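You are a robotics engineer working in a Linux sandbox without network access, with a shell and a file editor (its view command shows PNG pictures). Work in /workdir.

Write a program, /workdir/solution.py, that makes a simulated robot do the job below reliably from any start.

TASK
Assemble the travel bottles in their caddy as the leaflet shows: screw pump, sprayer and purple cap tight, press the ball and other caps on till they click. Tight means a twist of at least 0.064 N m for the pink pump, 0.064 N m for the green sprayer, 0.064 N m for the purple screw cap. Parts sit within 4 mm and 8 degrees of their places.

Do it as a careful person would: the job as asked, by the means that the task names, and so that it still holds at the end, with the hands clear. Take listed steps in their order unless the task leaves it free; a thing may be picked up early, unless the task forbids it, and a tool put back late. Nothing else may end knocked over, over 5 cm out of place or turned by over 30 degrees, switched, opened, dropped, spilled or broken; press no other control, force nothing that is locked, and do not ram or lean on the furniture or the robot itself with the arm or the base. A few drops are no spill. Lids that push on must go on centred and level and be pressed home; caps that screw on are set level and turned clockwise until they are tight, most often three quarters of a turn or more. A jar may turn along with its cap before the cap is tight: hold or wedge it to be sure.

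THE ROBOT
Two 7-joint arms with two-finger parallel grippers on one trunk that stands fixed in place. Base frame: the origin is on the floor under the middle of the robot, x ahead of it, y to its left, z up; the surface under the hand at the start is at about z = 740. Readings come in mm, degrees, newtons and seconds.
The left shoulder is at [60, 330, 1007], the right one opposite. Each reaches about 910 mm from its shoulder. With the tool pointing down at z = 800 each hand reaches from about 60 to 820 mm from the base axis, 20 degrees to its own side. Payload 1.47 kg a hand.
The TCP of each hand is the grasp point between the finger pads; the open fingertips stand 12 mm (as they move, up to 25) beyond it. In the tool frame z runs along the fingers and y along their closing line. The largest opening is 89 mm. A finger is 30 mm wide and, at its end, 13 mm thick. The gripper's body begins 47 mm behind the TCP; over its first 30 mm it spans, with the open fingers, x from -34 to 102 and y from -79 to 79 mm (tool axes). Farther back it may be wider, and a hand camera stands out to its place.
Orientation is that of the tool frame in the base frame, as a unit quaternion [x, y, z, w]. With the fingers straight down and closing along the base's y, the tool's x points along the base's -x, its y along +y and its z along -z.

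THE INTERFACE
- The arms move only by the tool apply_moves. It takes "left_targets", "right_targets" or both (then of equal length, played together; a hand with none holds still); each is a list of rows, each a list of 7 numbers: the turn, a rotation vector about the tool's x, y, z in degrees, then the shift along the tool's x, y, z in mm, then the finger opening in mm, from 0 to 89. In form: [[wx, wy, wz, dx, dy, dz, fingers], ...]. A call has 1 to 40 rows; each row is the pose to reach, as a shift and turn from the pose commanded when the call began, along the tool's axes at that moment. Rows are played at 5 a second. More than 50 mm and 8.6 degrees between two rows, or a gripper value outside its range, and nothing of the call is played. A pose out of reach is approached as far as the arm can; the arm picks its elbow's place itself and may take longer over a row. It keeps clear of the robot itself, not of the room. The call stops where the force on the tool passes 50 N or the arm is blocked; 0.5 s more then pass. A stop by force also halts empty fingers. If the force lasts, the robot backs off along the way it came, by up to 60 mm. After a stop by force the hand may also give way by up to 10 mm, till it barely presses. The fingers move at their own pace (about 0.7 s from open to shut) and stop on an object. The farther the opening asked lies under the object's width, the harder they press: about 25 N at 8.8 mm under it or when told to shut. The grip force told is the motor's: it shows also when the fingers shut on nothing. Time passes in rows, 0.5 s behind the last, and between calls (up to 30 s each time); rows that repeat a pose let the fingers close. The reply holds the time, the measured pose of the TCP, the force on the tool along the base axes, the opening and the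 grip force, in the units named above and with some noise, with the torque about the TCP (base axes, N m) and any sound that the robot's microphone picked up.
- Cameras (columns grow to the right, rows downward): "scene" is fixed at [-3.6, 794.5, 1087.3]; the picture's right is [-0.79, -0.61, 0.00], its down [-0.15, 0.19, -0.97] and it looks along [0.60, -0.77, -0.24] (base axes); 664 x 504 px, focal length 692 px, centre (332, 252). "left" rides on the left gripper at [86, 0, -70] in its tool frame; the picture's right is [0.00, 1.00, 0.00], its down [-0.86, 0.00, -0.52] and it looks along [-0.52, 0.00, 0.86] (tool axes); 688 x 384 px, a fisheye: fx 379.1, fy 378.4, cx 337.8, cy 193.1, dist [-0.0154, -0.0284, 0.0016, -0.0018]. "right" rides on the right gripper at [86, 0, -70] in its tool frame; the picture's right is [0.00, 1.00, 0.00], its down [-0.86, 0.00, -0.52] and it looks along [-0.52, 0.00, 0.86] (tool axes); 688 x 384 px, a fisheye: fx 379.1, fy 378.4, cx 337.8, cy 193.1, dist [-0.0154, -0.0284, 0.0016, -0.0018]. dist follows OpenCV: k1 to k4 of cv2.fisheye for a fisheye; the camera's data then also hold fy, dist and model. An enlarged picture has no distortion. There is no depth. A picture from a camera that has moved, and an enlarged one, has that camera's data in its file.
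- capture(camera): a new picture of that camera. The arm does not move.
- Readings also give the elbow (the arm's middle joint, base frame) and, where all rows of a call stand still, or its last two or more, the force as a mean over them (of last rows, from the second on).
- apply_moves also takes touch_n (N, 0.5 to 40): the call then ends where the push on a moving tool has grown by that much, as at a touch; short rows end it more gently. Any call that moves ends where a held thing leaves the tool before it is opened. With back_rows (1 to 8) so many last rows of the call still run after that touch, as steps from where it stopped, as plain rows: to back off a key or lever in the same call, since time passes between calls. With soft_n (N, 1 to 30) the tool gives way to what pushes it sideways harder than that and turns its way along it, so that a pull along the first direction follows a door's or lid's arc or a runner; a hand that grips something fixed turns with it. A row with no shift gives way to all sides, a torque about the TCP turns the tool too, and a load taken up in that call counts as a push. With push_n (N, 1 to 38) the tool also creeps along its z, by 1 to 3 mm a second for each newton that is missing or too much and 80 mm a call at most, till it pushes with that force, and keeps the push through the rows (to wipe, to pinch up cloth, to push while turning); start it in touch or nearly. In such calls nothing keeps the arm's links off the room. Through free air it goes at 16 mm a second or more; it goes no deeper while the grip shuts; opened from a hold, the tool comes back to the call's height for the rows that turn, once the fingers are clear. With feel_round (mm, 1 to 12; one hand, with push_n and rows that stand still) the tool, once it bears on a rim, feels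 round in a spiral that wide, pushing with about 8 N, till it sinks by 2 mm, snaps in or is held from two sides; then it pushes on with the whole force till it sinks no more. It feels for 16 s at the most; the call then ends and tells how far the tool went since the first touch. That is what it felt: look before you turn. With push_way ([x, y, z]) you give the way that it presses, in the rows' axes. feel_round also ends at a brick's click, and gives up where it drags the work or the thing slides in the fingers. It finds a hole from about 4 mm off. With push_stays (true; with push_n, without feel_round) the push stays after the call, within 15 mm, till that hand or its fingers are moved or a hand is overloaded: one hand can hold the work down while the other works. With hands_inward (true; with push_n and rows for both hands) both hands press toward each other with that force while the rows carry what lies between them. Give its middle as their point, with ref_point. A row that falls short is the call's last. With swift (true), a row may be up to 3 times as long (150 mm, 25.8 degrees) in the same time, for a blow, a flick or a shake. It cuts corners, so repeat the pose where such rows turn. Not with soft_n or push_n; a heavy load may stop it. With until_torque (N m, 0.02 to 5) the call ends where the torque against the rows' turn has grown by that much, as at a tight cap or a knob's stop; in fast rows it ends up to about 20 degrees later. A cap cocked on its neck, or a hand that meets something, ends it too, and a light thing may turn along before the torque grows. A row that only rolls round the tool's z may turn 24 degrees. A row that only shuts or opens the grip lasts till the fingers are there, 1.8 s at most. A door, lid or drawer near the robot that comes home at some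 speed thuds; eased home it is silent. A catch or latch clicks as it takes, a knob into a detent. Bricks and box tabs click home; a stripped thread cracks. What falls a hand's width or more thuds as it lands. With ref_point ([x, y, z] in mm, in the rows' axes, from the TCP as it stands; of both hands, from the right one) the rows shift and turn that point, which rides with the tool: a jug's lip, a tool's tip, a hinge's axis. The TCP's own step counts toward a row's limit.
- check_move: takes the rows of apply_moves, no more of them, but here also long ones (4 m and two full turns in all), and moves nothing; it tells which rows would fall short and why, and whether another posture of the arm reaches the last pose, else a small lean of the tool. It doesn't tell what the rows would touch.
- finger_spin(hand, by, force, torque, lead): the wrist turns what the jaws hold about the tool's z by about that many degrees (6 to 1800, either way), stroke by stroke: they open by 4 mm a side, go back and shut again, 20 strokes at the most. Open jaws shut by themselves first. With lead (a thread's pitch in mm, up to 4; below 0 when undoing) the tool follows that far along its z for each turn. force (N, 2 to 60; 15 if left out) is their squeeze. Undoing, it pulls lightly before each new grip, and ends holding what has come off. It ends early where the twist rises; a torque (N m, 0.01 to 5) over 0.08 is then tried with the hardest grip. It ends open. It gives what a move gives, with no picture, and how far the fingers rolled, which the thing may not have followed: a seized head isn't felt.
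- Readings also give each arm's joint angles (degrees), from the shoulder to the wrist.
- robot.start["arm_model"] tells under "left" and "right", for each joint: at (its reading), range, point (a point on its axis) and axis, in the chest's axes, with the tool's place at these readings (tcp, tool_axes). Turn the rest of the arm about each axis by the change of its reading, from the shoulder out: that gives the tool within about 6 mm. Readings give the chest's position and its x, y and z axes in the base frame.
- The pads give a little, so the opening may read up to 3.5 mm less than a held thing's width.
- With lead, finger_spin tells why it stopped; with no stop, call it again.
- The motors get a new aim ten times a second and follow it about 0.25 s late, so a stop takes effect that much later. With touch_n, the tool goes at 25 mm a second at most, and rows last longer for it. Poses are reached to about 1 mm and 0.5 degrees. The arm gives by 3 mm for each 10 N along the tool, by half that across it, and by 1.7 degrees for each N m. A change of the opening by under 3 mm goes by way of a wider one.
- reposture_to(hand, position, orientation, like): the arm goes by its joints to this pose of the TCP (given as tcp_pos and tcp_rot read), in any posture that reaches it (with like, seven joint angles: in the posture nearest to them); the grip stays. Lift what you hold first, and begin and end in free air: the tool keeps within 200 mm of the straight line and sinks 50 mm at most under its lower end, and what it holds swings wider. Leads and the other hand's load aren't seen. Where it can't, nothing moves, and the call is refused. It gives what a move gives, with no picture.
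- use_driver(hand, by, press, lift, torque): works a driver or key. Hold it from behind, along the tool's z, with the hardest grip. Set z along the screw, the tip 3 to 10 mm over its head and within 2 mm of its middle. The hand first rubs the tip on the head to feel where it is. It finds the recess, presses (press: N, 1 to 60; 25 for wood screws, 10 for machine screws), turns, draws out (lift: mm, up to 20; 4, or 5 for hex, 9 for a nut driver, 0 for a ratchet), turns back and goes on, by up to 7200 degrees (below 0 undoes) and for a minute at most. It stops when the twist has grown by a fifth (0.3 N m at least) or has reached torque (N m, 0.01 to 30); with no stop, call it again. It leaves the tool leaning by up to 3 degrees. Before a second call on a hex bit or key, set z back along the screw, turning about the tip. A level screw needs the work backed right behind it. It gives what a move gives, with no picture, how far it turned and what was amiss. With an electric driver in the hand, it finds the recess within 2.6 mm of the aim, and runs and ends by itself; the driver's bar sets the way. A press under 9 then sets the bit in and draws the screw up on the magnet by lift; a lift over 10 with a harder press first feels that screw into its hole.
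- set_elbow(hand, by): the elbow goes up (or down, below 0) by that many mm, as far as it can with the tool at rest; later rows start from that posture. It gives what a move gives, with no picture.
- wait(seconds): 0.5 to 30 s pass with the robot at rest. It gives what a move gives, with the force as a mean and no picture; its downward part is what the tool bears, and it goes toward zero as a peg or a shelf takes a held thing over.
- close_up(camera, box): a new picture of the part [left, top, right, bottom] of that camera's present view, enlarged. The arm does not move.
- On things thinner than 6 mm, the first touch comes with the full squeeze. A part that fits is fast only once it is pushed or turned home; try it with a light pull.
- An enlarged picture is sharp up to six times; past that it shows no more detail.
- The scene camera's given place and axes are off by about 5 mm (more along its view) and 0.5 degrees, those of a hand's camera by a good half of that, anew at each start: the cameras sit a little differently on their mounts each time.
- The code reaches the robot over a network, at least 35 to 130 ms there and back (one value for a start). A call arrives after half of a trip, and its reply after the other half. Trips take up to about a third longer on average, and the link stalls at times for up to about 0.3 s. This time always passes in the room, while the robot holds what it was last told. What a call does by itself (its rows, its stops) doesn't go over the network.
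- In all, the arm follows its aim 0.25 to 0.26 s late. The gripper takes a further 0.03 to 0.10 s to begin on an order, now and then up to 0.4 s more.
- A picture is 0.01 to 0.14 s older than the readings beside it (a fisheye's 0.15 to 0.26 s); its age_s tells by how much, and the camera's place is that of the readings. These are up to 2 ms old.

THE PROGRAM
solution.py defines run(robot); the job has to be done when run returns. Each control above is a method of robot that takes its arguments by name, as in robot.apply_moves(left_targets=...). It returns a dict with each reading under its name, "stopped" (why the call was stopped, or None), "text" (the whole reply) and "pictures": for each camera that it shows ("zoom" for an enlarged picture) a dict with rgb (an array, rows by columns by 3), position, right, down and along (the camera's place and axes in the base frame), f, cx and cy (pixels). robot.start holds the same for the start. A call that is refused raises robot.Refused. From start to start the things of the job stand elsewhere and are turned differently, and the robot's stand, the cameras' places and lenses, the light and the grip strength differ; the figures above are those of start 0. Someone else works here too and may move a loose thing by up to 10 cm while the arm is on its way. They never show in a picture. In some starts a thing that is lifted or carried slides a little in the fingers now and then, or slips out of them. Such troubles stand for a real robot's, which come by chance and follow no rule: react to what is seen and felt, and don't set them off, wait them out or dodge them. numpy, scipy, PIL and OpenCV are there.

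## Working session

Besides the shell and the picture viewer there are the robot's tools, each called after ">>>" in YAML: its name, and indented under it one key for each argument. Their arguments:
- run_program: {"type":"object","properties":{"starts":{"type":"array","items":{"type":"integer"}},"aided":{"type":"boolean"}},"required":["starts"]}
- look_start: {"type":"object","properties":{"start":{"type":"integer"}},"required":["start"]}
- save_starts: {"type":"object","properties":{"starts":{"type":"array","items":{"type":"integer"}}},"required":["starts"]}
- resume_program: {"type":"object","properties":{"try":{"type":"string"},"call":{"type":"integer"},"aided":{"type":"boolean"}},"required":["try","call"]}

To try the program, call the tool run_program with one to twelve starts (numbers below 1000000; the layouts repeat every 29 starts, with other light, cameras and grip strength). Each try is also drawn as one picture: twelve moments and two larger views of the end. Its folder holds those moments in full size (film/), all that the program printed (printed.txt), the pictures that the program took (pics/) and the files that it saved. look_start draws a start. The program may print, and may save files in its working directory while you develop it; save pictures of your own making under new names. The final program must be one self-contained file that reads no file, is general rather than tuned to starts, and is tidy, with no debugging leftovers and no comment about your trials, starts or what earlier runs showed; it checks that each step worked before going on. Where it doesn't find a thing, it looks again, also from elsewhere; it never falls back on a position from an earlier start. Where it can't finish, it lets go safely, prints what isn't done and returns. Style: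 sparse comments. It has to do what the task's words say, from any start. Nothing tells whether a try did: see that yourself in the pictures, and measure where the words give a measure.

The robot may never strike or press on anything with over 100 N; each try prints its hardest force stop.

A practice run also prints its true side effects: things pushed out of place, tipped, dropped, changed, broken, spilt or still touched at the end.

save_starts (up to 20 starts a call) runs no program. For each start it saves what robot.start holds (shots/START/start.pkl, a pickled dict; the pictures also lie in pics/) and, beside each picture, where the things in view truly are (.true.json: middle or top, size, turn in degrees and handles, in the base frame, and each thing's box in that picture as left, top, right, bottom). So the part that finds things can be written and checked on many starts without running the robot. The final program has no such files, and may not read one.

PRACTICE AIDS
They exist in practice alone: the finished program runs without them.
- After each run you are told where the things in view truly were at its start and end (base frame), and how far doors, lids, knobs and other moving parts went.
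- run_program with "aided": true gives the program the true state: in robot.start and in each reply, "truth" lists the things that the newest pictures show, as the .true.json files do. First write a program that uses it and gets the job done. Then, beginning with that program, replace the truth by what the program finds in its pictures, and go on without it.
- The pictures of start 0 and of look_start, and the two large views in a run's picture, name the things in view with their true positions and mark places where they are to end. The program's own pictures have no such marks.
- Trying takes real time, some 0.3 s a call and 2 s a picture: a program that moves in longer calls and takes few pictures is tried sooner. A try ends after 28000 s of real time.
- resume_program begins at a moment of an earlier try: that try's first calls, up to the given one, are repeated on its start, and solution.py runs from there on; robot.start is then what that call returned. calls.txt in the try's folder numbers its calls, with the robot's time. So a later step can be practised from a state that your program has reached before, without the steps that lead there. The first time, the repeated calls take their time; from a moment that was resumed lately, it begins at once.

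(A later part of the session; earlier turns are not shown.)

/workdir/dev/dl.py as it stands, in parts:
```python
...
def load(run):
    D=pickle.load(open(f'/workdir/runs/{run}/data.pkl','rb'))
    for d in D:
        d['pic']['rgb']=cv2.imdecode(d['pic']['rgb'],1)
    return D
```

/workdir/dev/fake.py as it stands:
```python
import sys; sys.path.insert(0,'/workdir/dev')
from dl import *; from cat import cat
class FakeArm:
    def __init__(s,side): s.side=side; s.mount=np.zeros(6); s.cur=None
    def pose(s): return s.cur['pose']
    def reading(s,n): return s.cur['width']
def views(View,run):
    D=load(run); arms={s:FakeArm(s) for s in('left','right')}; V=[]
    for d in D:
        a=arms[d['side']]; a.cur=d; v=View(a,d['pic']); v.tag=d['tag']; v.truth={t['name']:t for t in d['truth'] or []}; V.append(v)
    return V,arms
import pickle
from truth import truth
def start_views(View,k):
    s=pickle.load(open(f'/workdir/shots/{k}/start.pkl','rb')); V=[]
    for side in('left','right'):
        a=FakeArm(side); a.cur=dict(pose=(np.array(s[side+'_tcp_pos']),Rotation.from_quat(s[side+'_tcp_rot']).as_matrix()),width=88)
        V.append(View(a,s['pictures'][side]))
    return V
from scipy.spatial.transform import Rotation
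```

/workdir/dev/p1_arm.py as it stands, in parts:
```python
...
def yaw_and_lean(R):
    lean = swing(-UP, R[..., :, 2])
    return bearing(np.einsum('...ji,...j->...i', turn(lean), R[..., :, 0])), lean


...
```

View /workdir/dev/v.png

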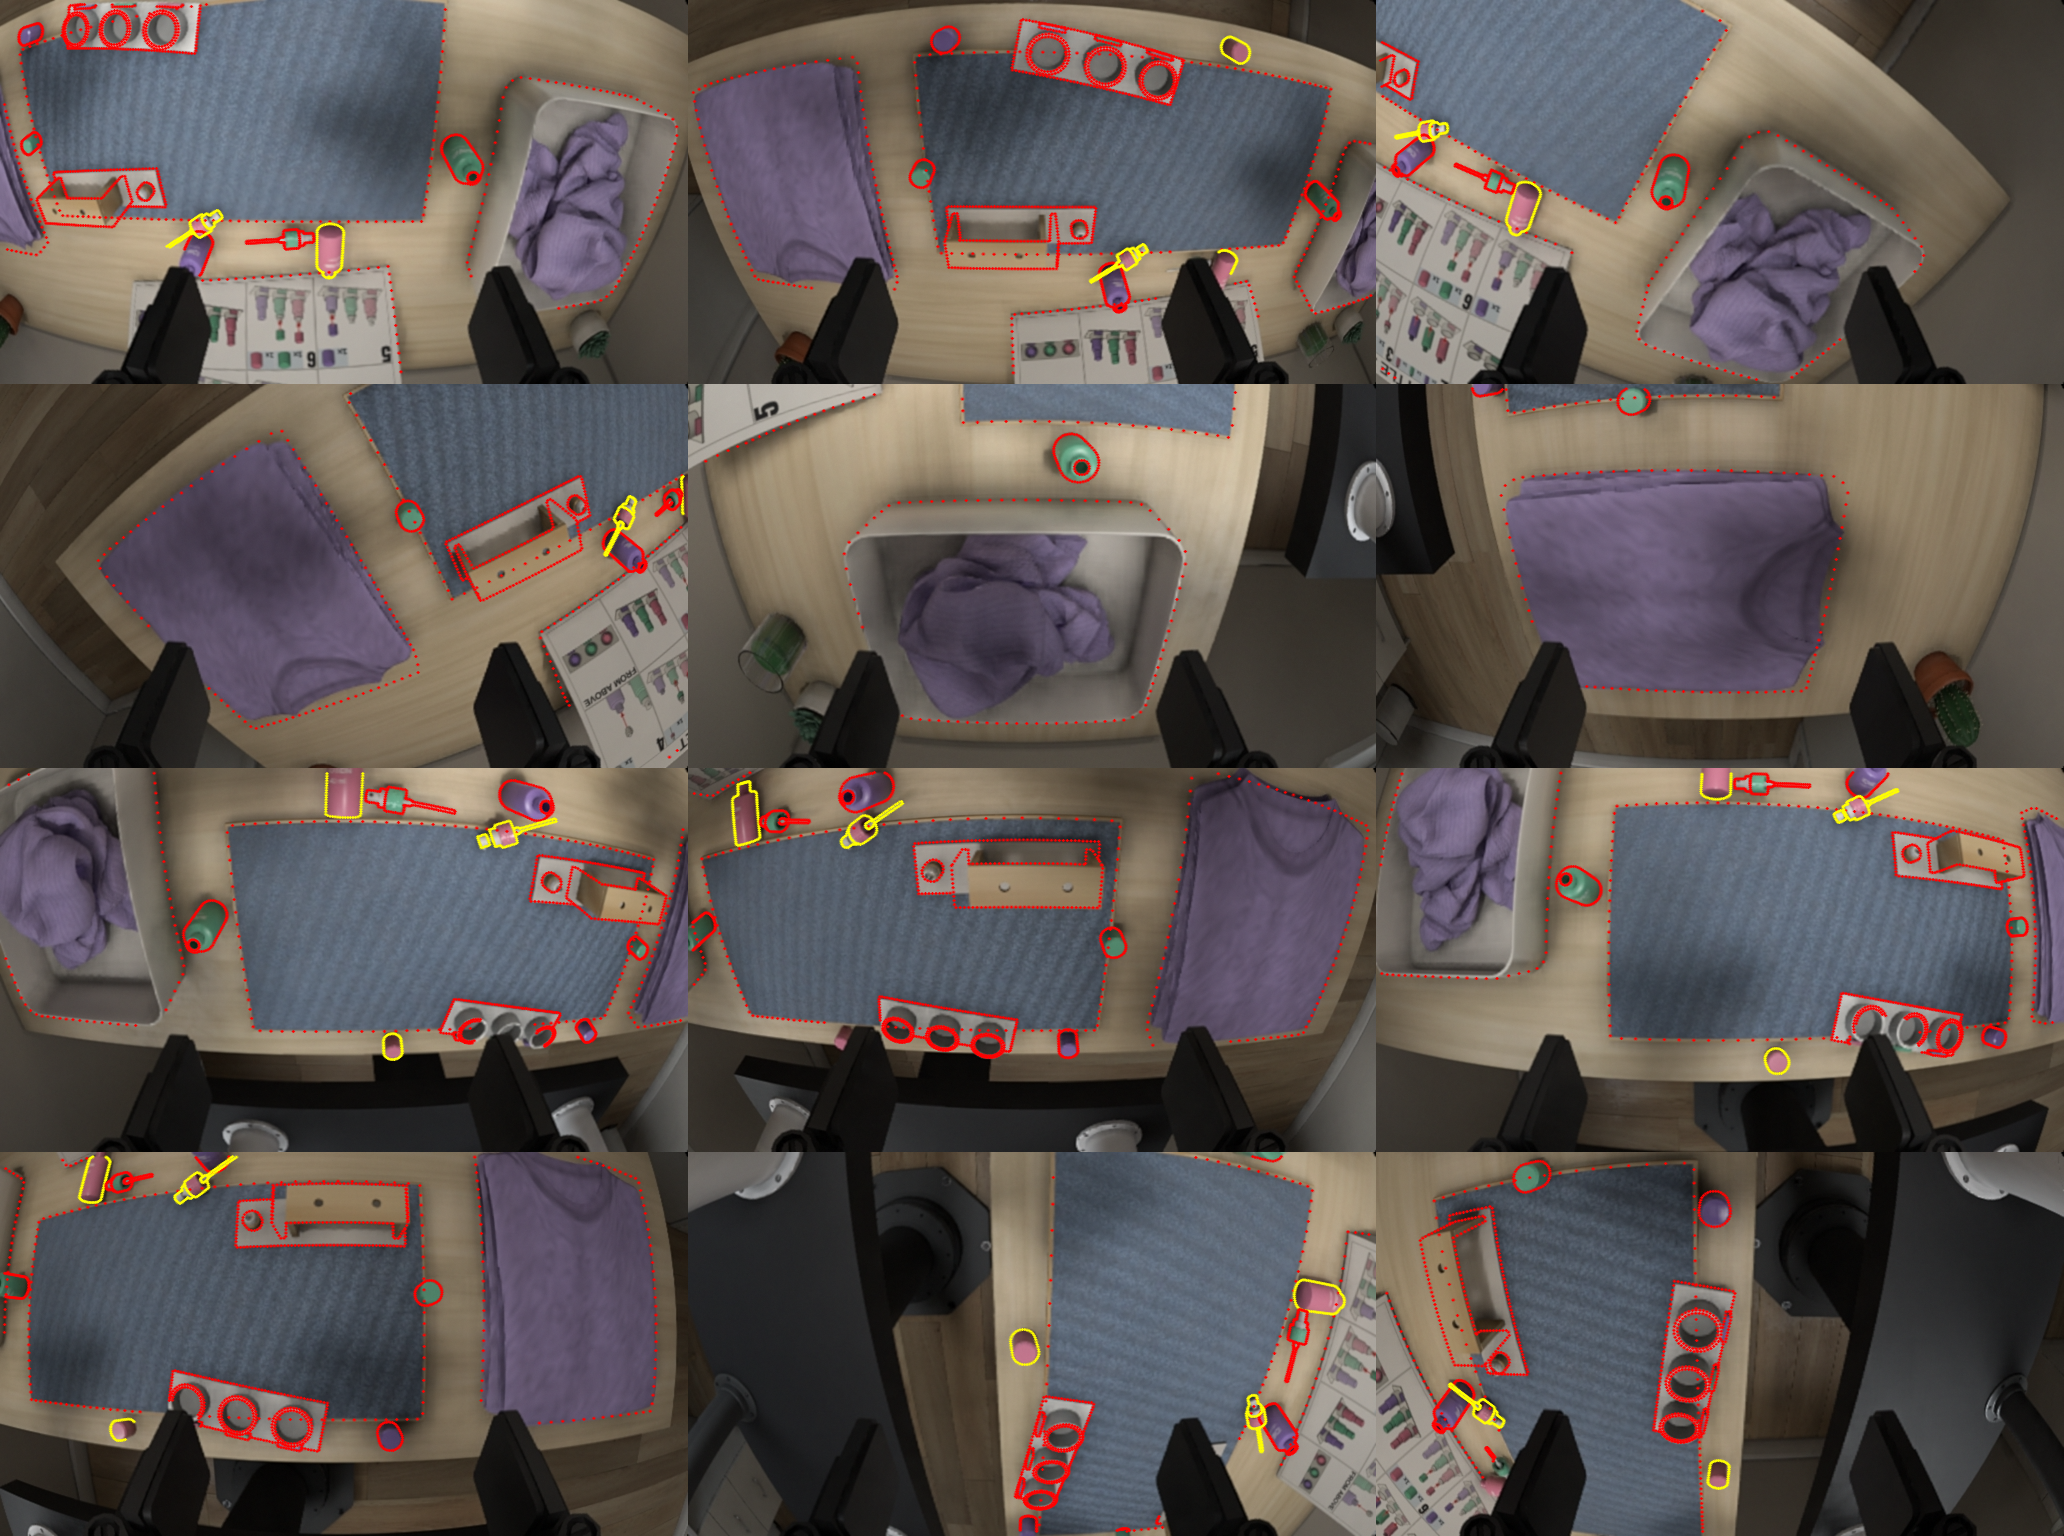

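```bash
cd /workdir && python3 - <<'E'
exec(open('/workdir/dev/ex.py').read())
L=[]
for k in range(29):
    for v in start_views(View,k): L.append(np.r_[v.R.T@(v.eye-v.p),(v.axes@v.R)[2],v.focal,v.centre])
L=np.array(L); print(L.mean(0).round(4).tolist(),L.std(0))
D=load('013_start29')
for d in D[:12]: print(d['side'],d['pose'][0],yaw_and_lean(d['pose'][1])[0].round(),d['joints'])
s=pickle.load(open('/workdir/shots/0/start.pkl','rb')); print(s['arm_model']['left']['range'],s['arm_model']['left']['point'][0],s['arm_model']['right']['point'][0],s['arm_model']['right']['range'])
E
grep -h -i "heard\|stopped\|torque\b.*grown\|left the" runs/01[0-2]_start4/printed.txt | cut -c1-260 | sort | uniq | head -20; grep -h "fall short" runs/*/printed.txt | cut -c1-400 | head -5
```

```text
[86.2712, -0.0194, -69.3449, -0.517, 0.0001, 0.856, 379.1, 378.4, 337.8, 193.1] [0.48 0.33 0.35 0.   0.   0.   0.   0.   0.   0.  ]
left [ 462.8  398.9 1012.9] 180.0 [-23.2, -13.6, 12.3, 123.2, 3.0, 70.0, 167.7]
right [ 451.4 -103.2 1053. ] 180.0 [29.1, -5.3, 1.0, 108.7, 0.1, 76.6, -150.0]
left [ 399.6  298.5 1059.5] -150.0 [47.9, -33.3, -32.2, 126.7, -17.0, 82.6, -127.7]
right [ 397.4 -299.6 1060.8] 150.0 [17.0, -27.9, -9.2, 127.5, -4.4, 80.0, -140.6]
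left [ 561.5  329.6 1041.5] -90.0 [36.2, 5.3, -37.9, 99.7, 3.2, 76.1, -92.3]
right [ 560.5 -331.2 1040.2] 90.0 [6.8, 4.3, -7.2, 99.8, 0.4, 76.1, -90.5]
left [ 599.2  170.8 1060.5] -0.0 [46.0, 20.6, -37.9, 79.4, 12.5, 84.2, 8.5]
right [ 600.2 -169.1 1060.5] -0.0 [19.1, 17.6, -3.2, 79.1, 0.9, 83.3, 16.0]
left [ 400.6  169.8 1059.8] 0.0 [52.9, -41.7, -15.2, 144.7, -35.1, 56.4, 54.2]
right [ 400.8 -169.8 1060.6] -0.0 [23.2, -41.0, 7.7, 146.6, -12.9, 48.5, 36.6]
left [ 331.   199.4 1000.1] 90.0 [38.1, -35.6, -10.1, 142.6, -6.0, 72.8, 121.6]
right [ 330.8 -200.9 1000.3] -90.0 [4.9, -37.1, 16.5, 142.7, 10.4, 73.3, 104.9]
[[-175.0, 175.0], [-116.0, 118.0], [-175.0, 175.0], [-3.0, 181.0], [-175.0, 175.0], [-95.0, 178.0], [-175.0, 175.0]] [60.0, 330.0, 0.0] [60.0, -330.0, 0.0] [[-175.0, 175.0], [-116.0, 118.0], [-175.0, 175.0], [-3.0, 181.0], [-175.0, 175.0], [-95.0, 178.0], [-175.0, 175.0]]
apply l t=101.5 p=[472.3, 63.4, 800.3] F=[0.4, -0.5, -0.9] T=[-0.01, 0.0, 0.02] w=0.0 g=14.3 stop=stopped in row 3 (left hand): the torque grew by the amount asked; the commanded pose is now the measured one []
apply l t=116.5 p=[506.6, 60.6, 874.0] F=[0.2, -0.4, 0.5] T=[0.02, -0.02, -0.02] w=24.2 g=27.0 stop=stopped in row 10 (left hand): the force on the tool changed by as much as was asked; the commanded pose now l []
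apply l t=127.2 p=[507.4, 59.3, 867.7] F=[-1.7, 0.4, 12.0] T=[0.01, 0.09, -0.03] w=24.2 g=26.5 stop=None ['heard: snap']
apply l t=227.8 p=[510.7, -59.5, 846.6] F=[-0.4, 0.3, 2.7] T=[0.07, 0.07, 0.06] w=24.6 g=26.5 stop=stopped in row 14 (left hand): the torque grew by the amount asked; the commanded pose is now the measured one []
apply l t=238.7 p=[514.0, -59.1, 838.6] F=[-1.4, 1.5, 1.4] T=[0.07, 0.08, 0.03] w=24.7 g=26.5 stop=stopped in row 2 (left hand): the torque grew by the amount asked; the commanded pose is now the measured one []
apply l t=248.1 p=[514.6, -60.5, 838.1] F=[-2.0, 1.5, 2.4] T=[0.1, 0.1, -0.02] w=24.9 g=27.1 stop=stopped in row 2 (left hand): the torque grew by the amount asked; the commanded pose is now the measured one []
apply l t=255.9 p=[514.6, -62.2, 851.2] F=[0.1, -0.7, 0.9] T=[0.0, -0.04, -0.02] w=24.7 g=27.1 stop=stopped in row 3 (left hand): the torque grew by the amount asked; the commanded pose is now the measured one []
apply l t=259.4 p=[515.0, -63.3, 851.0] F=[-0.8, 0.7, -0.6] T=[0.07, 0.04, -0.01] w=24.7 g=27.0 stop=stopped in row 2 (left hand): the torque grew by the amount asked; the commanded pose is now the measured one []
apply l t=268.9 p=[516.1, -64.8, 850.7] F=[-0.2, 0.5, 0.7] T=[0.04, 0.01, 0.01] w=24.7 g=26.7 stop=stopped in row 2 (left hand): the torque grew by the amount asked; the commanded pose is now the measured one []
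apply l t=272.4 p=[517.7, -65.9, 850.6] F=[0.1, 1.2, 1.7] T=[0.07, 0.04, 0.02] w=24.8 g=26.8 stop=stopped in row 3 (left hand): the torque grew by the amount asked; the commanded pose is now the measured one []
apply l t=277.5 p=[520.2, -66.2, 849.7] F=[-0.1, 0.9, 1.2] T=[0.03, 0.03, -0.02] w=24.8 g=26.6 stop=stopped in row 7 (left hand): the torque grew by the amount asked; the commanded pose is now the measured one []
apply l t=282.3 p=[522.4, -67.9, 843.6] F=[-0.9, 0.5, 1.1] T=[-0.02, 0.03, -0.03] w=24.1 g=27.3 stop=stopped in row 8 (left hand): the torque grew by the amount asked; the commanded pose is now the measured one []
apply l t=285.9 p=[524.5, -69.1, 843.4] F=[-0.5, 0.0, 1.9] T=[0.03, 0.06, 0.0] w=24.1 g=26.9 stop=stopped in row 3 (left hand): the torque grew by the amount asked; the commanded pose is now the measured one []
apply l t=291.7 p=[526.6, -71.9, 842.8] F=[-0.5, 1.3, 1.7] T=[-0.01, 0.05, -0.03] w=24.9 g=26.6 stop=stopped in row 8 (left hand): the torque grew by the amount asked; the commanded pose is now the measured one []
stopped in row 14 (left hand): the torque grew by the amount asked; the commanded pose is now the measured one
stopped in row 2 (left hand): the torque grew by the amount asked; the commanded pose is now the measured one
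{'stopped': None, 'text': 'left hand would fall short: row 2 (row 2: joint 7 at its end (1 is at the shoulder); short by 0.0 mm and 103.0 degrees; another posture of the arm reaches the last pose)', 'left hand would fall short': 'row 2 (row 2: joint 7 at its end (1 is at the shoulder); short by 0.0 mm and 103.0 degrees; another posture of the arm reaches the last pose)', 'truth': [{'name': 'white 
{'stopped': None, 'text': 'left hand would fall short: row 1 (row 1: the arm is stretched; short by 397.0 mm and 0.0 degrees; no clear posture reaches the last pose from here)', 'left hand would fall short': 'row 1 (row 1: the arm is stretched; short by 397.0 mm and 0.0 degrees; no clear posture reaches the last pose from here)', 'truth': [{'name': 'white bottle caddy', 'centre': [508.0, 2.0, 762.
```

```bash
cd /workdir; ls; ls dev; wc -l dev/p*_*.py; cat dev/p1_arm.py
```

```text
dev
pics
runs
shots
solution.py
start0
__pycache__
cat.py
collect.py
dl.py
ex.py
fake.py
lib0.py
m_left_0.png
m_left_16.png
m_left_24.png
m_left_8.png
m_right_0.png
m_right_16.png
m_right_24.png
m_right_8.png
m_scene_0.png
m_scene_12.png
m_scene_18.png
m_scene_24.png
m_scene_6.png
mont.py
p1_arm.py
p2_shapes.py
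p3_view.py
p4_things.py
p5_scene.py
rect.py
t1.py
t2.py
t3.py
t4.py
t5.py
t6.py
t7.py
t_cal.py
t_col.py
t_col2.py
truth.py
v.png
v1.png
  194 dev/p1_arm.py
  126 dev/p2_shapes.py
  214 dev/p3_view.py
   78 dev/p4_things.py
  154 dev/p5_scene.py
  766 total
"""Assembles the travel bottle set: bottles into the caddy, pump, sprayer, ball, screw cap, press caps."""
import copy
import time

import cv2
import numpy as np
from scipy import ndimage
from scipy.optimize import least_squares
from scipy.spatial import ConvexHull
from scipy.spatial.transform import Rotation

UP = np.array([0.0, 0.0, 1.0])
DOWN_TOOL = np.diag([-1.0, 1.0, -1.0])
LENS = np.array([86.0, 0.0, -70.0])
LENS_AXES = np.array([[0.0, 1.0, 0.0], [-0.855, 0.0, -0.5186], [-0.5186, 0.0, 0.855]])
ARM_REACH = 636.0
PIXEL = 0.0
TABLE = 740.0
LOG = print

# log(red / green) and log(blue / green), with white at zero
CHROMA = {'white': (0.0, 0.0), 'felt': (-0.11, 0.14), 'wood': (0.10, -0.16), 'pink': (0.44, 0.17),
          'green': (-0.42, -0.15), 'purple': (0.16, 0.40), 'lilac': (0.11, 0.26)}
LAYERS = [*CHROMA, 'dark', 'light']
CUPS = {'pink': -59.5, 'green': 0.0, 'purple': 59.5}


class Trouble(Exception):
    """A step did not go as planned."""


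def unit(v):
    v = np.asarray(v, float)
    return v / np.sqrt((v * v).sum(-1, keepdims=True) + 1e-18)


def cross(a, b):
    return a.take([1, 2, 0], -1) * b.take([2, 0, 1], -1) - a.take([2, 0, 1], -1) * b.take([1, 2, 0], -1)


def turn(rotvec):
    return Rotation.from_rotvec(rotvec, degrees=True).as_matrix()


def rotvec(matrix):
    return Rotation.from_matrix(matrix).as_rotvec(degrees=True)


def heading(degrees):
    a = np.radians(degrees)
    return np.stack([np.cos(a), np.sin(a), np.zeros_like(a)], -1)


def bearing(v):
    return np.degrees(np.arctan2(v[..., 1], v[..., 0]))


def wrap(degrees):
    return (degrees + 180.0) % 360.0 - 180.0


def angle(a, b):
    return np.degrees(np.arccos(np.clip(np.sum(unit(a) * unit(b), -1), -1, 1)))


def swing(a, b):
    """Rotation vector of the shortest turn from direction a to direction b."""
    return unit(cross(a, b)) * np.asarray(angle(a, b))[..., None]


def attitude(yaw, lean=(0.0, 0.0, 0.0)):
    """Tool axes: pointing down with the camera towards the bearing yaw, then leant by a rotation vector."""
    return turn(lean) @ turn(np.multiply.outer(np.asarray(yaw) - 180.0, UP)) @ DOWN_TOOL


def yaw_and_lean(R):
    lean = swing(-UP, R[..., :, 2])
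    return bearing(np.einsum('...ji,...j->...i', turn(lean), R[..., :, 0])), lean


def fingertip(opening):
    """How far the fingertips stand beyond the TCP; they swing on 55 mm links."""
    return np.sqrt(55.0 ** 2 - (opening / 2 - 9.0) ** 2) - 30.0


class Arm:
    def __init__(self, job, side):
        self.job, self.robot, self.side = job, job.robot, side
        self.sign = 1.0 if side == 'left' else -1.0
        start = self.robot.start
        self.shoulder = np.array(start['chest position']) + start['arm_model'][side]['point'][0]
        self.aim_p, self.aim_R = self.pose()
        self.opening = 89.0
        self.mount, self.cast = np.zeros(6), np.zeros(2)

    def reading(self, name):
        return self.job.reply[f'{self.side}_{name}']

    def pose(self):
        return np.array(self.reading('tcp_pos')), Rotation.from_quat(self.reading('tcp_rot')).as_matrix()

    def outward(self, p):
        return bearing(np.asarray(p) - self.shoulder)

    def stretch(self, p, R):
        """Distance from the shoulder to the wrist for a tool pose."""
        z = R[..., :, 2]
        d = p - 247.0 * z - self.shoulder
        along = np.sum(d * z, -1)
        across = np.linalg.norm(d - along[..., None] * z, axis=-1)
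        return np.hypot(across - 76.0, along)

    def wrist(self, p, R, near=0.0):
        """The camera's bearing from the outward direction; the last joint ends at about half a turn."""
        return near + wrap(yaw_and_lean(R)[0] - self.outward(p) - near)

    def wrist_now(self):
        return self.wrist(self.aim_p, self.aim_R, self.sign * self.reading('joint angles')[6])

    def path(self, goals, step=48.0):
        """Poses from the present aim through the goals, never turning through the last joint's stop."""
        p0, R0, w0 = self.aim_p, self.aim_R, self.wrist_now()
        poses = []
        for p1, R1 in goals:
            w1 = self.wrist(p1, R1, w0)
            if abs(w1) > 172 and abs(w1) > abs(w0) + 5:
                w1 = wrap(w1)
            yaw0, yaw1 = self.outward(p0) + w0, self.outward(p1) + w1
            lean0, lean1 = yaw_and_lean(R0)[1], yaw_and_lean(R1)[1]
            tilt = np.linalg.norm(lean1 - lean0)
            n = int(max(np.linalg.norm(p1 - p0) / step, tilt / 6.0)) + 1
            spare = np.sqrt(max((8.0 * n) ** 2 - tilt ** 2, 0.0)) * (1.0 if tilt < 1 else 0.7)
            roll = np.sign(yaw1 - yaw0) * max(abs(yaw1 - yaw0) - spare, 0.0)
            if abs(roll) > 16:
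                rolls = int(abs(roll) / 23.0) + 1
            else:
                n, roll, rolls = n + int(np.ceil(abs(roll) / 4.0)), 0.0, 0
            first = p0[2] >= p1[2] - 20 and abs(w1) < abs(w0) or p0[2] > p1[2] + 20
            if first:
                poses += [(p0, attitude(yaw0 + roll * k / rolls, lean0)) for k in range(1, rolls + 1)]
            a, b = (yaw0 + roll, yaw1) if first else (yaw0, yaw1 - roll)
            for t in np.arange(1, n + 1) / n:
                poses.append((p0 + t * (p1 - p0), attitude(a + t * (b - a), lean0 + t * (lean1 - lean0))))
            if not first:
                poses += [(p1, attitude(b + roll * k / rolls, lean1)) for k in range(1, rolls + 1)]
            p0, R0, w0 = p1, R1, w1
        return poses

    def rows(self, poses):
        return [[*rotvec(self.aim_R.T @ R).tolist(), *(self.aim_R.T @ (p - self.aim_p)).tolist(), float(self.opening)]
                for p, R in poses]

    def can_follow(self, poses):
        picked = poses[::-(len(poses) // 40 + 1)][::-1]
        try:
            reply = self.robot.check_move(**{f'{self.side}_targets': self.rows(picked)})
        except self.robot.Refused:
            return False
        return 'fall short' not in reply['text']

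    def play(self, poses, **options):
        """Runs the poses; returns why they were cut short, or None."""
        for k in range(0, len(poses), 40):
            chunk = poses[k:k + 40]
            reply = self.job.call('apply_moves', **{f'{self.side}_targets': self.rows(chunk)}, **options)
            cut = self.arrived(chunk[-1], reply, 'push_n' in options)
            if cut:
                return cut
        return None

    def arrived(self, goal, reply, pushed=False):
        """Keeps track of the commanded pose, which the rows of the next call start from."""
        p, R = self.pose()
        cut = reply['stopped'] or ('out of reach' if f'{self.side} hand out of reach' in reply['text'] else None)
        self.aim_p, self.aim_R = goal
        if cut or pushed:
            self.aim_p = p
            if angle(R[:, 0], self.aim_R[:, 0]) > 0.5 or angle(R[:, 2], self.aim_R[:, 2]) > 1.0:
                self.aim_R = R
        elif np.linalg.norm(self.reading('contact_force')) < 2.5:
            miss = p - self.aim_p
            self.aim_p = self.aim_p + np.where(abs(miss) > 3.0, 0.8, 0.2) * miss
            slant = rotvec(R @ self.aim_R.T)
            self.aim_R = turn(slant * (1.0 if np.linalg.norm(slant) > 1.0 else 0.3)) @ self.aim_R
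        return cut

    def go(self, p=None, R=None, step=48.0, **options):
        goal = (self.aim_p if p is None else np.asarray(p, float), self.aim_R if R is None else R)
        return self.play(self.path([goal], step), **options)

    def grip(self, opening):
        self.opening = opening
        self.play([(self.aim_p, self.aim_R)])
        return self.reading('width')
```

```bash
cd /workdir; cat dev/p2_shapes.py; cat dev/p3_view.py
```

```text
def within(points, low, high):
    x, y, z = np.moveaxis(points, -1, 0)
    return (x > low[0]) & (x < high[0]) & (y > low[1]) & (y < high[1]) & (z > low[2]) & (z < high[2])


class Solid:
    """A convex piece of a thing. 'dark' and 'light' are flat marks, such as a mouth; no colour means not looked for."""

    def __init__(self, colour, corners):
        self.colour, self.corners = colour, np.array(corners, float)
        self.planes = np.unique(ConvexHull(self.corners).equations.round(4), axis=0)
        self.low, self.high = self.corners.min(0), self.corners.max(0)

    def gap(self, points, far):
        """Distance of points from the piece, up to far; negative inside."""
        gaps = np.full(points.shape[:-1], far, np.float32)
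        near = within(points, self.low - far, self.high + far)
        gaps[near] = np.minimum((points[near] @ self.planes[:, :3].T + self.planes[:, 3]).max(-1), far)
        return gaps

    def hit(self, eye, rays):
        rate = rays @ self.planes[:, :3].T + 1e-12
        t = -(self.planes[:, :3] @ eye + self.planes[:, 3]) / rate
        enter, leave = np.where(rate < 0, t, 0.0).max(-1), np.where(rate > 0, t, np.inf).min(-1)
        return np.where(enter < leave, enter, np.inf)

    def outline(self, eye, spacing):
        """Points of the silhouette as seen from eye, and their outward normals."""
        d = self.corners - eye
        along = unit(unit(d).mean(0))
        a = unit(cross(along, np.array([0.31, 0.83, 0.46])))
        flat = d @ np.array([a, cross(along, a)]).T / np.maximum(d @ along, 1.0)[:, None]
        order = cv2.convexHull(flat.astype(np.float32), returnPoints=False)[:, 0]
        start, edge = d[order], d[np.roll(order, -1)] - d[order]
        normal = cross(edge, start)
        length = np.linalg.norm(normal, axis=1) / np.linalg.norm(start, axis=1)
        normal = unit(normal) * np.sign(-normal @ along)[:, None]
        ends = np.cumsum(length)
        count = int(ends[-1] / spacing) + 4
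        s = (np.arange(count) + 0.5) * ends[-1] / count
        k = np.searchsorted(ends, s)
        return eye + start[k] + edge[k] * (1 - (ends[k] - s) / length[k])[:, None], normal[k]


def round_solid(colour, *rings, at=(0.0, 0.0)):
    circle = heading(np.arange(0.0, 360.0, 15.0)) * 1.005
    return Solid(colour, np.concatenate([circle * r + [*at, z] for z, r in rings]))


def disc(colour, z, r, at=(0.0, 0.0)):
    return round_solid(colour, (z - 0.05, r), (z + 0.05, r), at=at)


def box(colour, xs, ys, zs):
    return Solid(colour, [(x, y, z) for x in xs for y in ys for z in zs])


def rounded_rectangle(half_x, half_y, radius, z):
    directions = heading(np.arange(11.25, 360.0, 22.5))
    return np.sign(directions) * [half_x - radius, half_y - radius, 0] + directions * radius + z * UP


class Thing:
    """A rigid thing; p and R place its own frame, whose z is up when it stands as it should."""

    def __init__(self, name, solids, spacing=2.5):
        self.name, self.solids, self.spacing = name, solids, spacing
        self.body = [s for s in solids if s.colour not in ('dark', 'light')]
        self.corners = np.concatenate([s.corners for s in self.body])
        self.middle = (self.corners.min(0) + self.corners.max(0)) / 2
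        self.size = np.linalg.norm(self.corners - self.middle, axis=1).max()
        self.p, self.R = None, np.eye(3)

    @property
    def axis(self):
        return self.R[:, 2]

    @property
    def centre(self):
        return self.point(self.middle)

    def point(self, local):
        return self.p + np.asarray(local, float) @ self.R.T

    def local(self, points):
        return (points - self.p) @ self.R

    def at(self, p, R):
        twin = copy.copy(self)
        twin.p, twin.R = np.array(p, float), R
        return twin

    def gap(self, points, far=20.0):
        corners = self.point(self.corners)
        gaps = np.full(points.shape[:-1], far, np.float32)
        near = within(points, corners.min(0) - far, corners.max(0) + far)
        if near.any():
            local = self.local(points[near])
            gaps[near] = np.min([s.gap(local, far) for s in self.body], 0)
        return gaps

    def hides(self, eye, points):
        rays, d = points - eye, self.centre - eye
        if np.linalg.norm(cross(unit(rays), d), axis=-1).min(initial=np.inf) > self.size:
            return np.zeros(len(points), bool)
        return np.min([s.hit(self.local(eye), rays @ self.R) for s in self.body], 0) < 0.99

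    def outline(self, view, others=()):
        """The edges that show in a view: points, outward normals and the colour inside."""
        eye = self.local(view.eye)
        solids = [s for s in self.solids if s.colour]
        pieces = [s.outline(eye, self.spacing) for s in solids]
        points, normals = (np.concatenate(column) for column in zip(*pieces))
        colours = np.repeat([LAYERS.index(s.colour) for s in solids], [len(p) for p, _ in pieces])
        rays = points + 0.8 * normals - eye
        shown = np.ones(len(points), bool)
        for solid in (s for s in self.body if s.colour):
            t = solid.hit(eye, rays)
            shown &= np.where(colours == LAYERS.index(solid.colour), np.isinf(t), t > 1 - 2.5 / np.linalg.norm(eye))
        points, normals = self.point(points), normals @ self.R.T
        shown &= view.clear(points)
        for other in others:
            shown[shown] = ~other.hides(view.eye, (points + 0.8 * normals)[shown])
        return points[shown], normals[shown], colours[shown]


class View:
    """One picture of a hand camera."""

    def __init__(self, arm, picture):
        self.arm, self.rgb = arm, picture['rgb']
        self.given_eye = np.array(picture['position'])
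        self.given_axes = np.array([picture[k] for k in ('right', 'down', 'along')])
        self.p, self.R = arm.pose()
        self.focal = np.array([picture['f'], picture.get('fy', picture['f'])])
        self.centre = np.array([picture['cx'], picture['cy']]) - PIXEL
        self.dist = np.array(picture['dist'], float) if picture.get('model') == 'fisheye' else None
        self.layers = {}
        self.place()
        self.mask = np.zeros(self.rgb.shape[:2], np.uint8)
        self.mask[4:-4, 4:-4] = 255
        for corners in finger_boxes(arm.reading('width')):
            uv = self.project(self.p + corners @ self.R.T).clip(-5000, 5000).astype(np.int32)
            cv2.fillConvexPoly(self.mask, cv2.convexHull(uv), 0)

    def place(self):
        self.eye = self.given_eye + self.R @ self.arm.mount[:3]
        self.axes = self.given_axes @ turn(self.R @ self.arm.mount[3:]).T

    def project(self, points):
        d = np.asarray(points - self.eye, np.float32).reshape(-1, 3)
        x, y, z = self.axes.astype(np.float32) @ d.T
        if self.dist is None:
            scale = 1 / np.maximum(z, 1e-3)
        else:
            r = np.sqrt(x * x + y * y + 1e-9)
            t = np.minimum(np.arctan2(r, z), 1.25)
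            (k1, k2, k3, k4), s = self.dist.tolist(), t * t
            scale = t * (1 + s * (k1 + s * (k2 + s * (k3 + s * k4)))) / r
        (fx, fy), (cx, cy) = self.focal.tolist(), self.centre.tolist()
        return np.stack([x * scale * fx + cx, y * scale * fy + cy], -1).reshape(*np.shape(points)[:-1], 2)

    def ground(self, pixels, z):
        q = (np.asarray(pixels, float) - self.centre) / self.focal
        if self.dist is not None:
            q = cv2.fisheye.undistortPoints(q.reshape(-1, 1, 2), np.eye(3), self.dist).reshape(q.shape)
        d = np.concatenate([q, np.ones_like(q[..., :1])], -1) @ self.axes
        return self.eye + d * (z - self.eye[2]) / np.minimum(d[..., 2:], -1e-3)

    def pixel_size(self, point):
        return np.linalg.norm(point - self.eye) / self.focal[0]

    def sample(self, image, points):
        uv = self.project(points).reshape(-1, 2)
        padded = np.resize(uv, (len(uv) // 512 + 1, 512, 2))
        values = cv2.remap(image, padded, None, cv2.INTER_LINEAR, borderMode=cv2.BORDER_REPLICATE)
        return values.ravel()[:len(uv)].reshape(points.shape[:-1])

    def clear(self, points):
        return self.sample(self.mask, points) > 250

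    def logs(self):
        return np.log(cv2.GaussianBlur(self.rgb.astype(np.float32), (0, 0), 0.7) + 8.0)

    def layer(self, colour):
        """Each pixel's share of a colour, or its darkness or lightness, from 0 to 255."""
        if colour not in self.layers:
            logs = self.logs()
            if colour in ('dark', 'light'):
                share = (logs.mean(-1) - 2.6) / 3.0
                share = share if colour == 'light' else 1 - share
            else:
                chroma = logs[..., ::2] - logs[..., 1:2] - self.arm.cast.astype(np.float32)
                own = np.array(CHROMA[colour], np.float32)
                rivals = [np.array(c, np.float32) for name, c in CHROMA.items()
                          if name not in (colour, 'lilac') and {name, colour} != {'lilac', 'purple'}]
                share = 2 * np.min([(chroma - c) @ ((own - c) / np.sum((own - c) ** 2)) for c in rivals], 0) - 0.5
            self.layers[colour] = (share.clip(0, 1) * 255).astype(np.uint8)
        return self.layers[colour]

    def share(self, colour, points):
        return self.sample(self.layer(colour), points) / (50.0 if colour in ('dark', 'light') else 255.0)

    def shares(self, colours, points):
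        """Like share, with a layer's number for each entry of the first axis."""
        values = np.zeros(points.shape[:-1], np.float32)
        for k in np.unique(colours):
            values[colours == k] = self.share(LAYERS[k], points[colours == k])
        return values


def finger_boxes(opening):
    tip, w = fingertip(opening), opening / 2
    spans = ((16.0, (w - 0.5, w + 15.0), (tip - 42.0, tip + 1.0)), (14.0, (w, w + 36.0), (-48.0, tip - 30.0)))
    return [np.array([(x, side * y, z) for x in (-half, half) for y in ys for z in zs])
            for half, ys, zs in spans for side in (-1, 1)]


def colour_cast(views):
    """The camera's chroma of white, from the blue felt and the table in its pictures."""
    logs = np.concatenate([v.logs()[::3, ::3].reshape(-1, 3) for v in views])
    logs = logs[(logs[:, 1] > 4.1) & (logs.max(1) < 5.5)]
    edges = np.arange(-0.605, 0.61, 0.01)
    counts = ndimage.gaussian_filter(np.histogram2d(*(logs[:, ::2] - logs[:, 1:2]).T, [edges, edges])[0], 1.0)
    both = (counts * np.roll(counts, (-20, 29), (0, 1)) ** 0.3)[35:59, 63:85]
    felt = np.array(np.unravel_index(both.argmax(), both.shape)) + [-25, 3]
    return felt / 100.0 - CHROMA['felt']


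def felt_matches(views, board):
    """Pixel pairs that show the same spot of the felt in two views."""
    grid = board.point(np.stack([*np.mgrid[-300:300, -160:160], np.zeros((600, 320))], -1))
    maps = []
    for view in views:
        light = view.sample(view.logs().mean(-1), grid)
        felt = (ndimage.uniform_filter(view.share('felt', grid), 5) > 0.5) & view.clear(grid)
        maps.append((cv2.GaussianBlur(light, (0, 0), 0.8) - cv2.GaussianBlur(light, (0, 0), 3.0),
                     cv2.erode(felt.astype(np.uint8), np.ones((37, 37)))))
    matches = []
    for i, j in zip(*np.triu_indices(len(views), 1)):
        spots = np.argwhere((maps[i][1] & maps[j][1])[34:-34:16, 34:-34:16]) * 16 + 34
        pairs = []
        for r, c in spots[::len(spots) // 30 + 1]:
            fit = cv2.matchTemplate(maps[j][0][r - 34:r + 35, c - 34:c + 35], maps[i][0][r - 16:r + 17, c - 16:c + 17],
                                    cv2.TM_CCOEFF_NORMED)
            a, b = np.unravel_index(fit.argmax(), fit.shape)
            if fit[a, b] > 0.45 and 0 < a < 36 and 0 < b < 36:
                shift = [a - 18 + peak(*fit[a - 1:a + 2, b]), b - 18 + peak(*fit[a, b - 1:b + 2]), 0]
                pairs.append((grid[r, c], grid[r, c] + board.R @ shift))
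        if pairs:
            pairs = np.array(pairs)
            matches.append((views[i], views[i].project(pairs[:, 0]), views[j], views[j].project(pairs[:, 1])))
    return matches


def peak(before, top, after):
    return (after - before) / np.maximum(2 * (2 * top - before - after), 1e-6)


def calibrate(arms, views, board):
    """Finds how the cameras really sit on the hands, and the height of the felt."""
    matches = felt_matches(views, board)
    height = board.p[2]

    def misses(x):
        for arm, mount in zip(arms, x[:-1].reshape(-1, 6)):
            arm.mount = mount * [1, 1, 1, 0.1, 0.1, 0.1]
        for view in views:
            view.place()
        gaps = [(a.ground(u, height + x[-1]) - b.ground(v, height + x[-1]))[:, :2].ravel() for a, u, b, v in matches]
        return np.concatenate(gaps + [0.1 * x])

    best = least_squares(misses, np.zeros(6 * len(arms) + 1), loss='soft_l1', f_scale=0.3, max_nfev=30).x
    misses(best)
    board.p[2] = height + best[-1]


def edges(thing, view, reach, others=()):
    """For each edge point of the thing: the offset to the best edge in the picture, and that edge's contrast."""
    points, normals, colours = thing.outline(view, others)
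    if not len(points):
        return points, normals, np.zeros(0), np.zeros(0)
    step = reach / 8
    wide = int(np.clip(np.ceil(2.5 * view.pixel_size(thing.centre) / step), 3, 24))
    offsets = (np.arange(-9 - wide, 9 + wide) + 0.5) * step
    sums = np.pad(view.shares(colours, points[:, None] + offsets[:, None] * normals[:, None]), ((0, 0), (1, 0))).cumsum(1)
    contrast = (2 * sums[:, wide:-wide] - sums[:, :-2 * wide] - sums[:, 2 * wide:]) / wide
    k = (contrast * (1 - 0.3 * np.linspace(-1, 1, 19) ** 2))[:, 1:-1].argmax(1) + 1
    before, top, after = (contrast[np.arange(len(k)), k + d] for d in (-1, 0, 1))
    return points, normals, (k - 9 + peak(before, top, after).clip(-1, 1)) * step, top.clip(0, 1)


def fit(thing, views, reaches=(6, 4, 2.5, 1.5), shift=10.0, twist=15.0, others=()):
    """Moves the thing onto its edges in the views. shift and twist: how far it may be off, along and about x, y, z."""
    loose = np.concatenate([np.broadcast_to(shift, 3), np.radians(np.broadcast_to(twist, 3)), [0.25]])
    moved = np.zeros(7)
    for reach in reaches:
        centre = thing.centre
        found = [edges(thing, view, reach, others) for view in views]
        points, normals, offset, contrast = (np.concatenate(column) for column in zip(*found))
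        noise = np.concatenate([np.full(len(f[0]), 0.3 + v.pixel_size(centre)) for f, v in zip(found, views)])
        rows = np.column_stack([normals, cross(points - centre, normals), np.ones(len(points))])
        step, moved[6] = np.zeros(7), 0.0
        for tolerance in (1.0, 0.5, 0.3):
            weight = (contrast / noise) ** 2 / (1 + ((offset - rows @ step) / (tolerance * reach)) ** 2)
            step = np.linalg.solve((rows.T * weight) @ rows + np.diag(loose ** -2.0),
                                   (rows.T * weight) @ offset - moved / loose ** 2)
        moved += step
        rotation = turn(np.degrees(step[3:6]))
        thing.p, thing.R = centre + step[:3] + rotation @ (thing.p - centre), rotation @ thing.R
    return likeness(thing, views, others)


def likeness(thing, views, others=(), reach=1.0):
    """How well the thing's edges show where it is thought to be, from 0 to 1."""
    contrast = np.concatenate([edges(thing, view, reach, others)[3] for view in views] + [np.zeros(8)])
    return contrast.mean()


def sweep(thing, views, turns, shifts, blur, keep=1):
    """The best of many placings of the thing: turned to each of turns about its centre, then shifted."""
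    centre, tried = thing.centre, []
    for R in turns:
        twin = thing.at(centre - R @ thing.middle, R)
        twin.spacing = thing.spacing * 2.5
        total, count = np.zeros(len(shifts)), 8
        for view in views:
            points, normals, colours = twin.outline(view)
            probes = points[:, None, None] + shifts[:, None] + np.array([[-blur], [blur]]) * normals[:, None, None]
            values = view.shares(colours, probes)
            total, count = total + (values[..., 0] - values[..., 1]).clip(-0.3, 1).sum(0), count + len(points)
        tried.append((total.max() / count, thing.at(twin.p + shifts[total.argmax()], R)))
    return [twin for _, twin in sorted(tried, key=lambda pair: -pair[0])[:keep]]


def lattice(half, step, heights=(0.0,)):
    line = np.arange(-half, half + 0.1, step)
    return np.array([(x, y, z) for x in line for y in line for z in heights])
```

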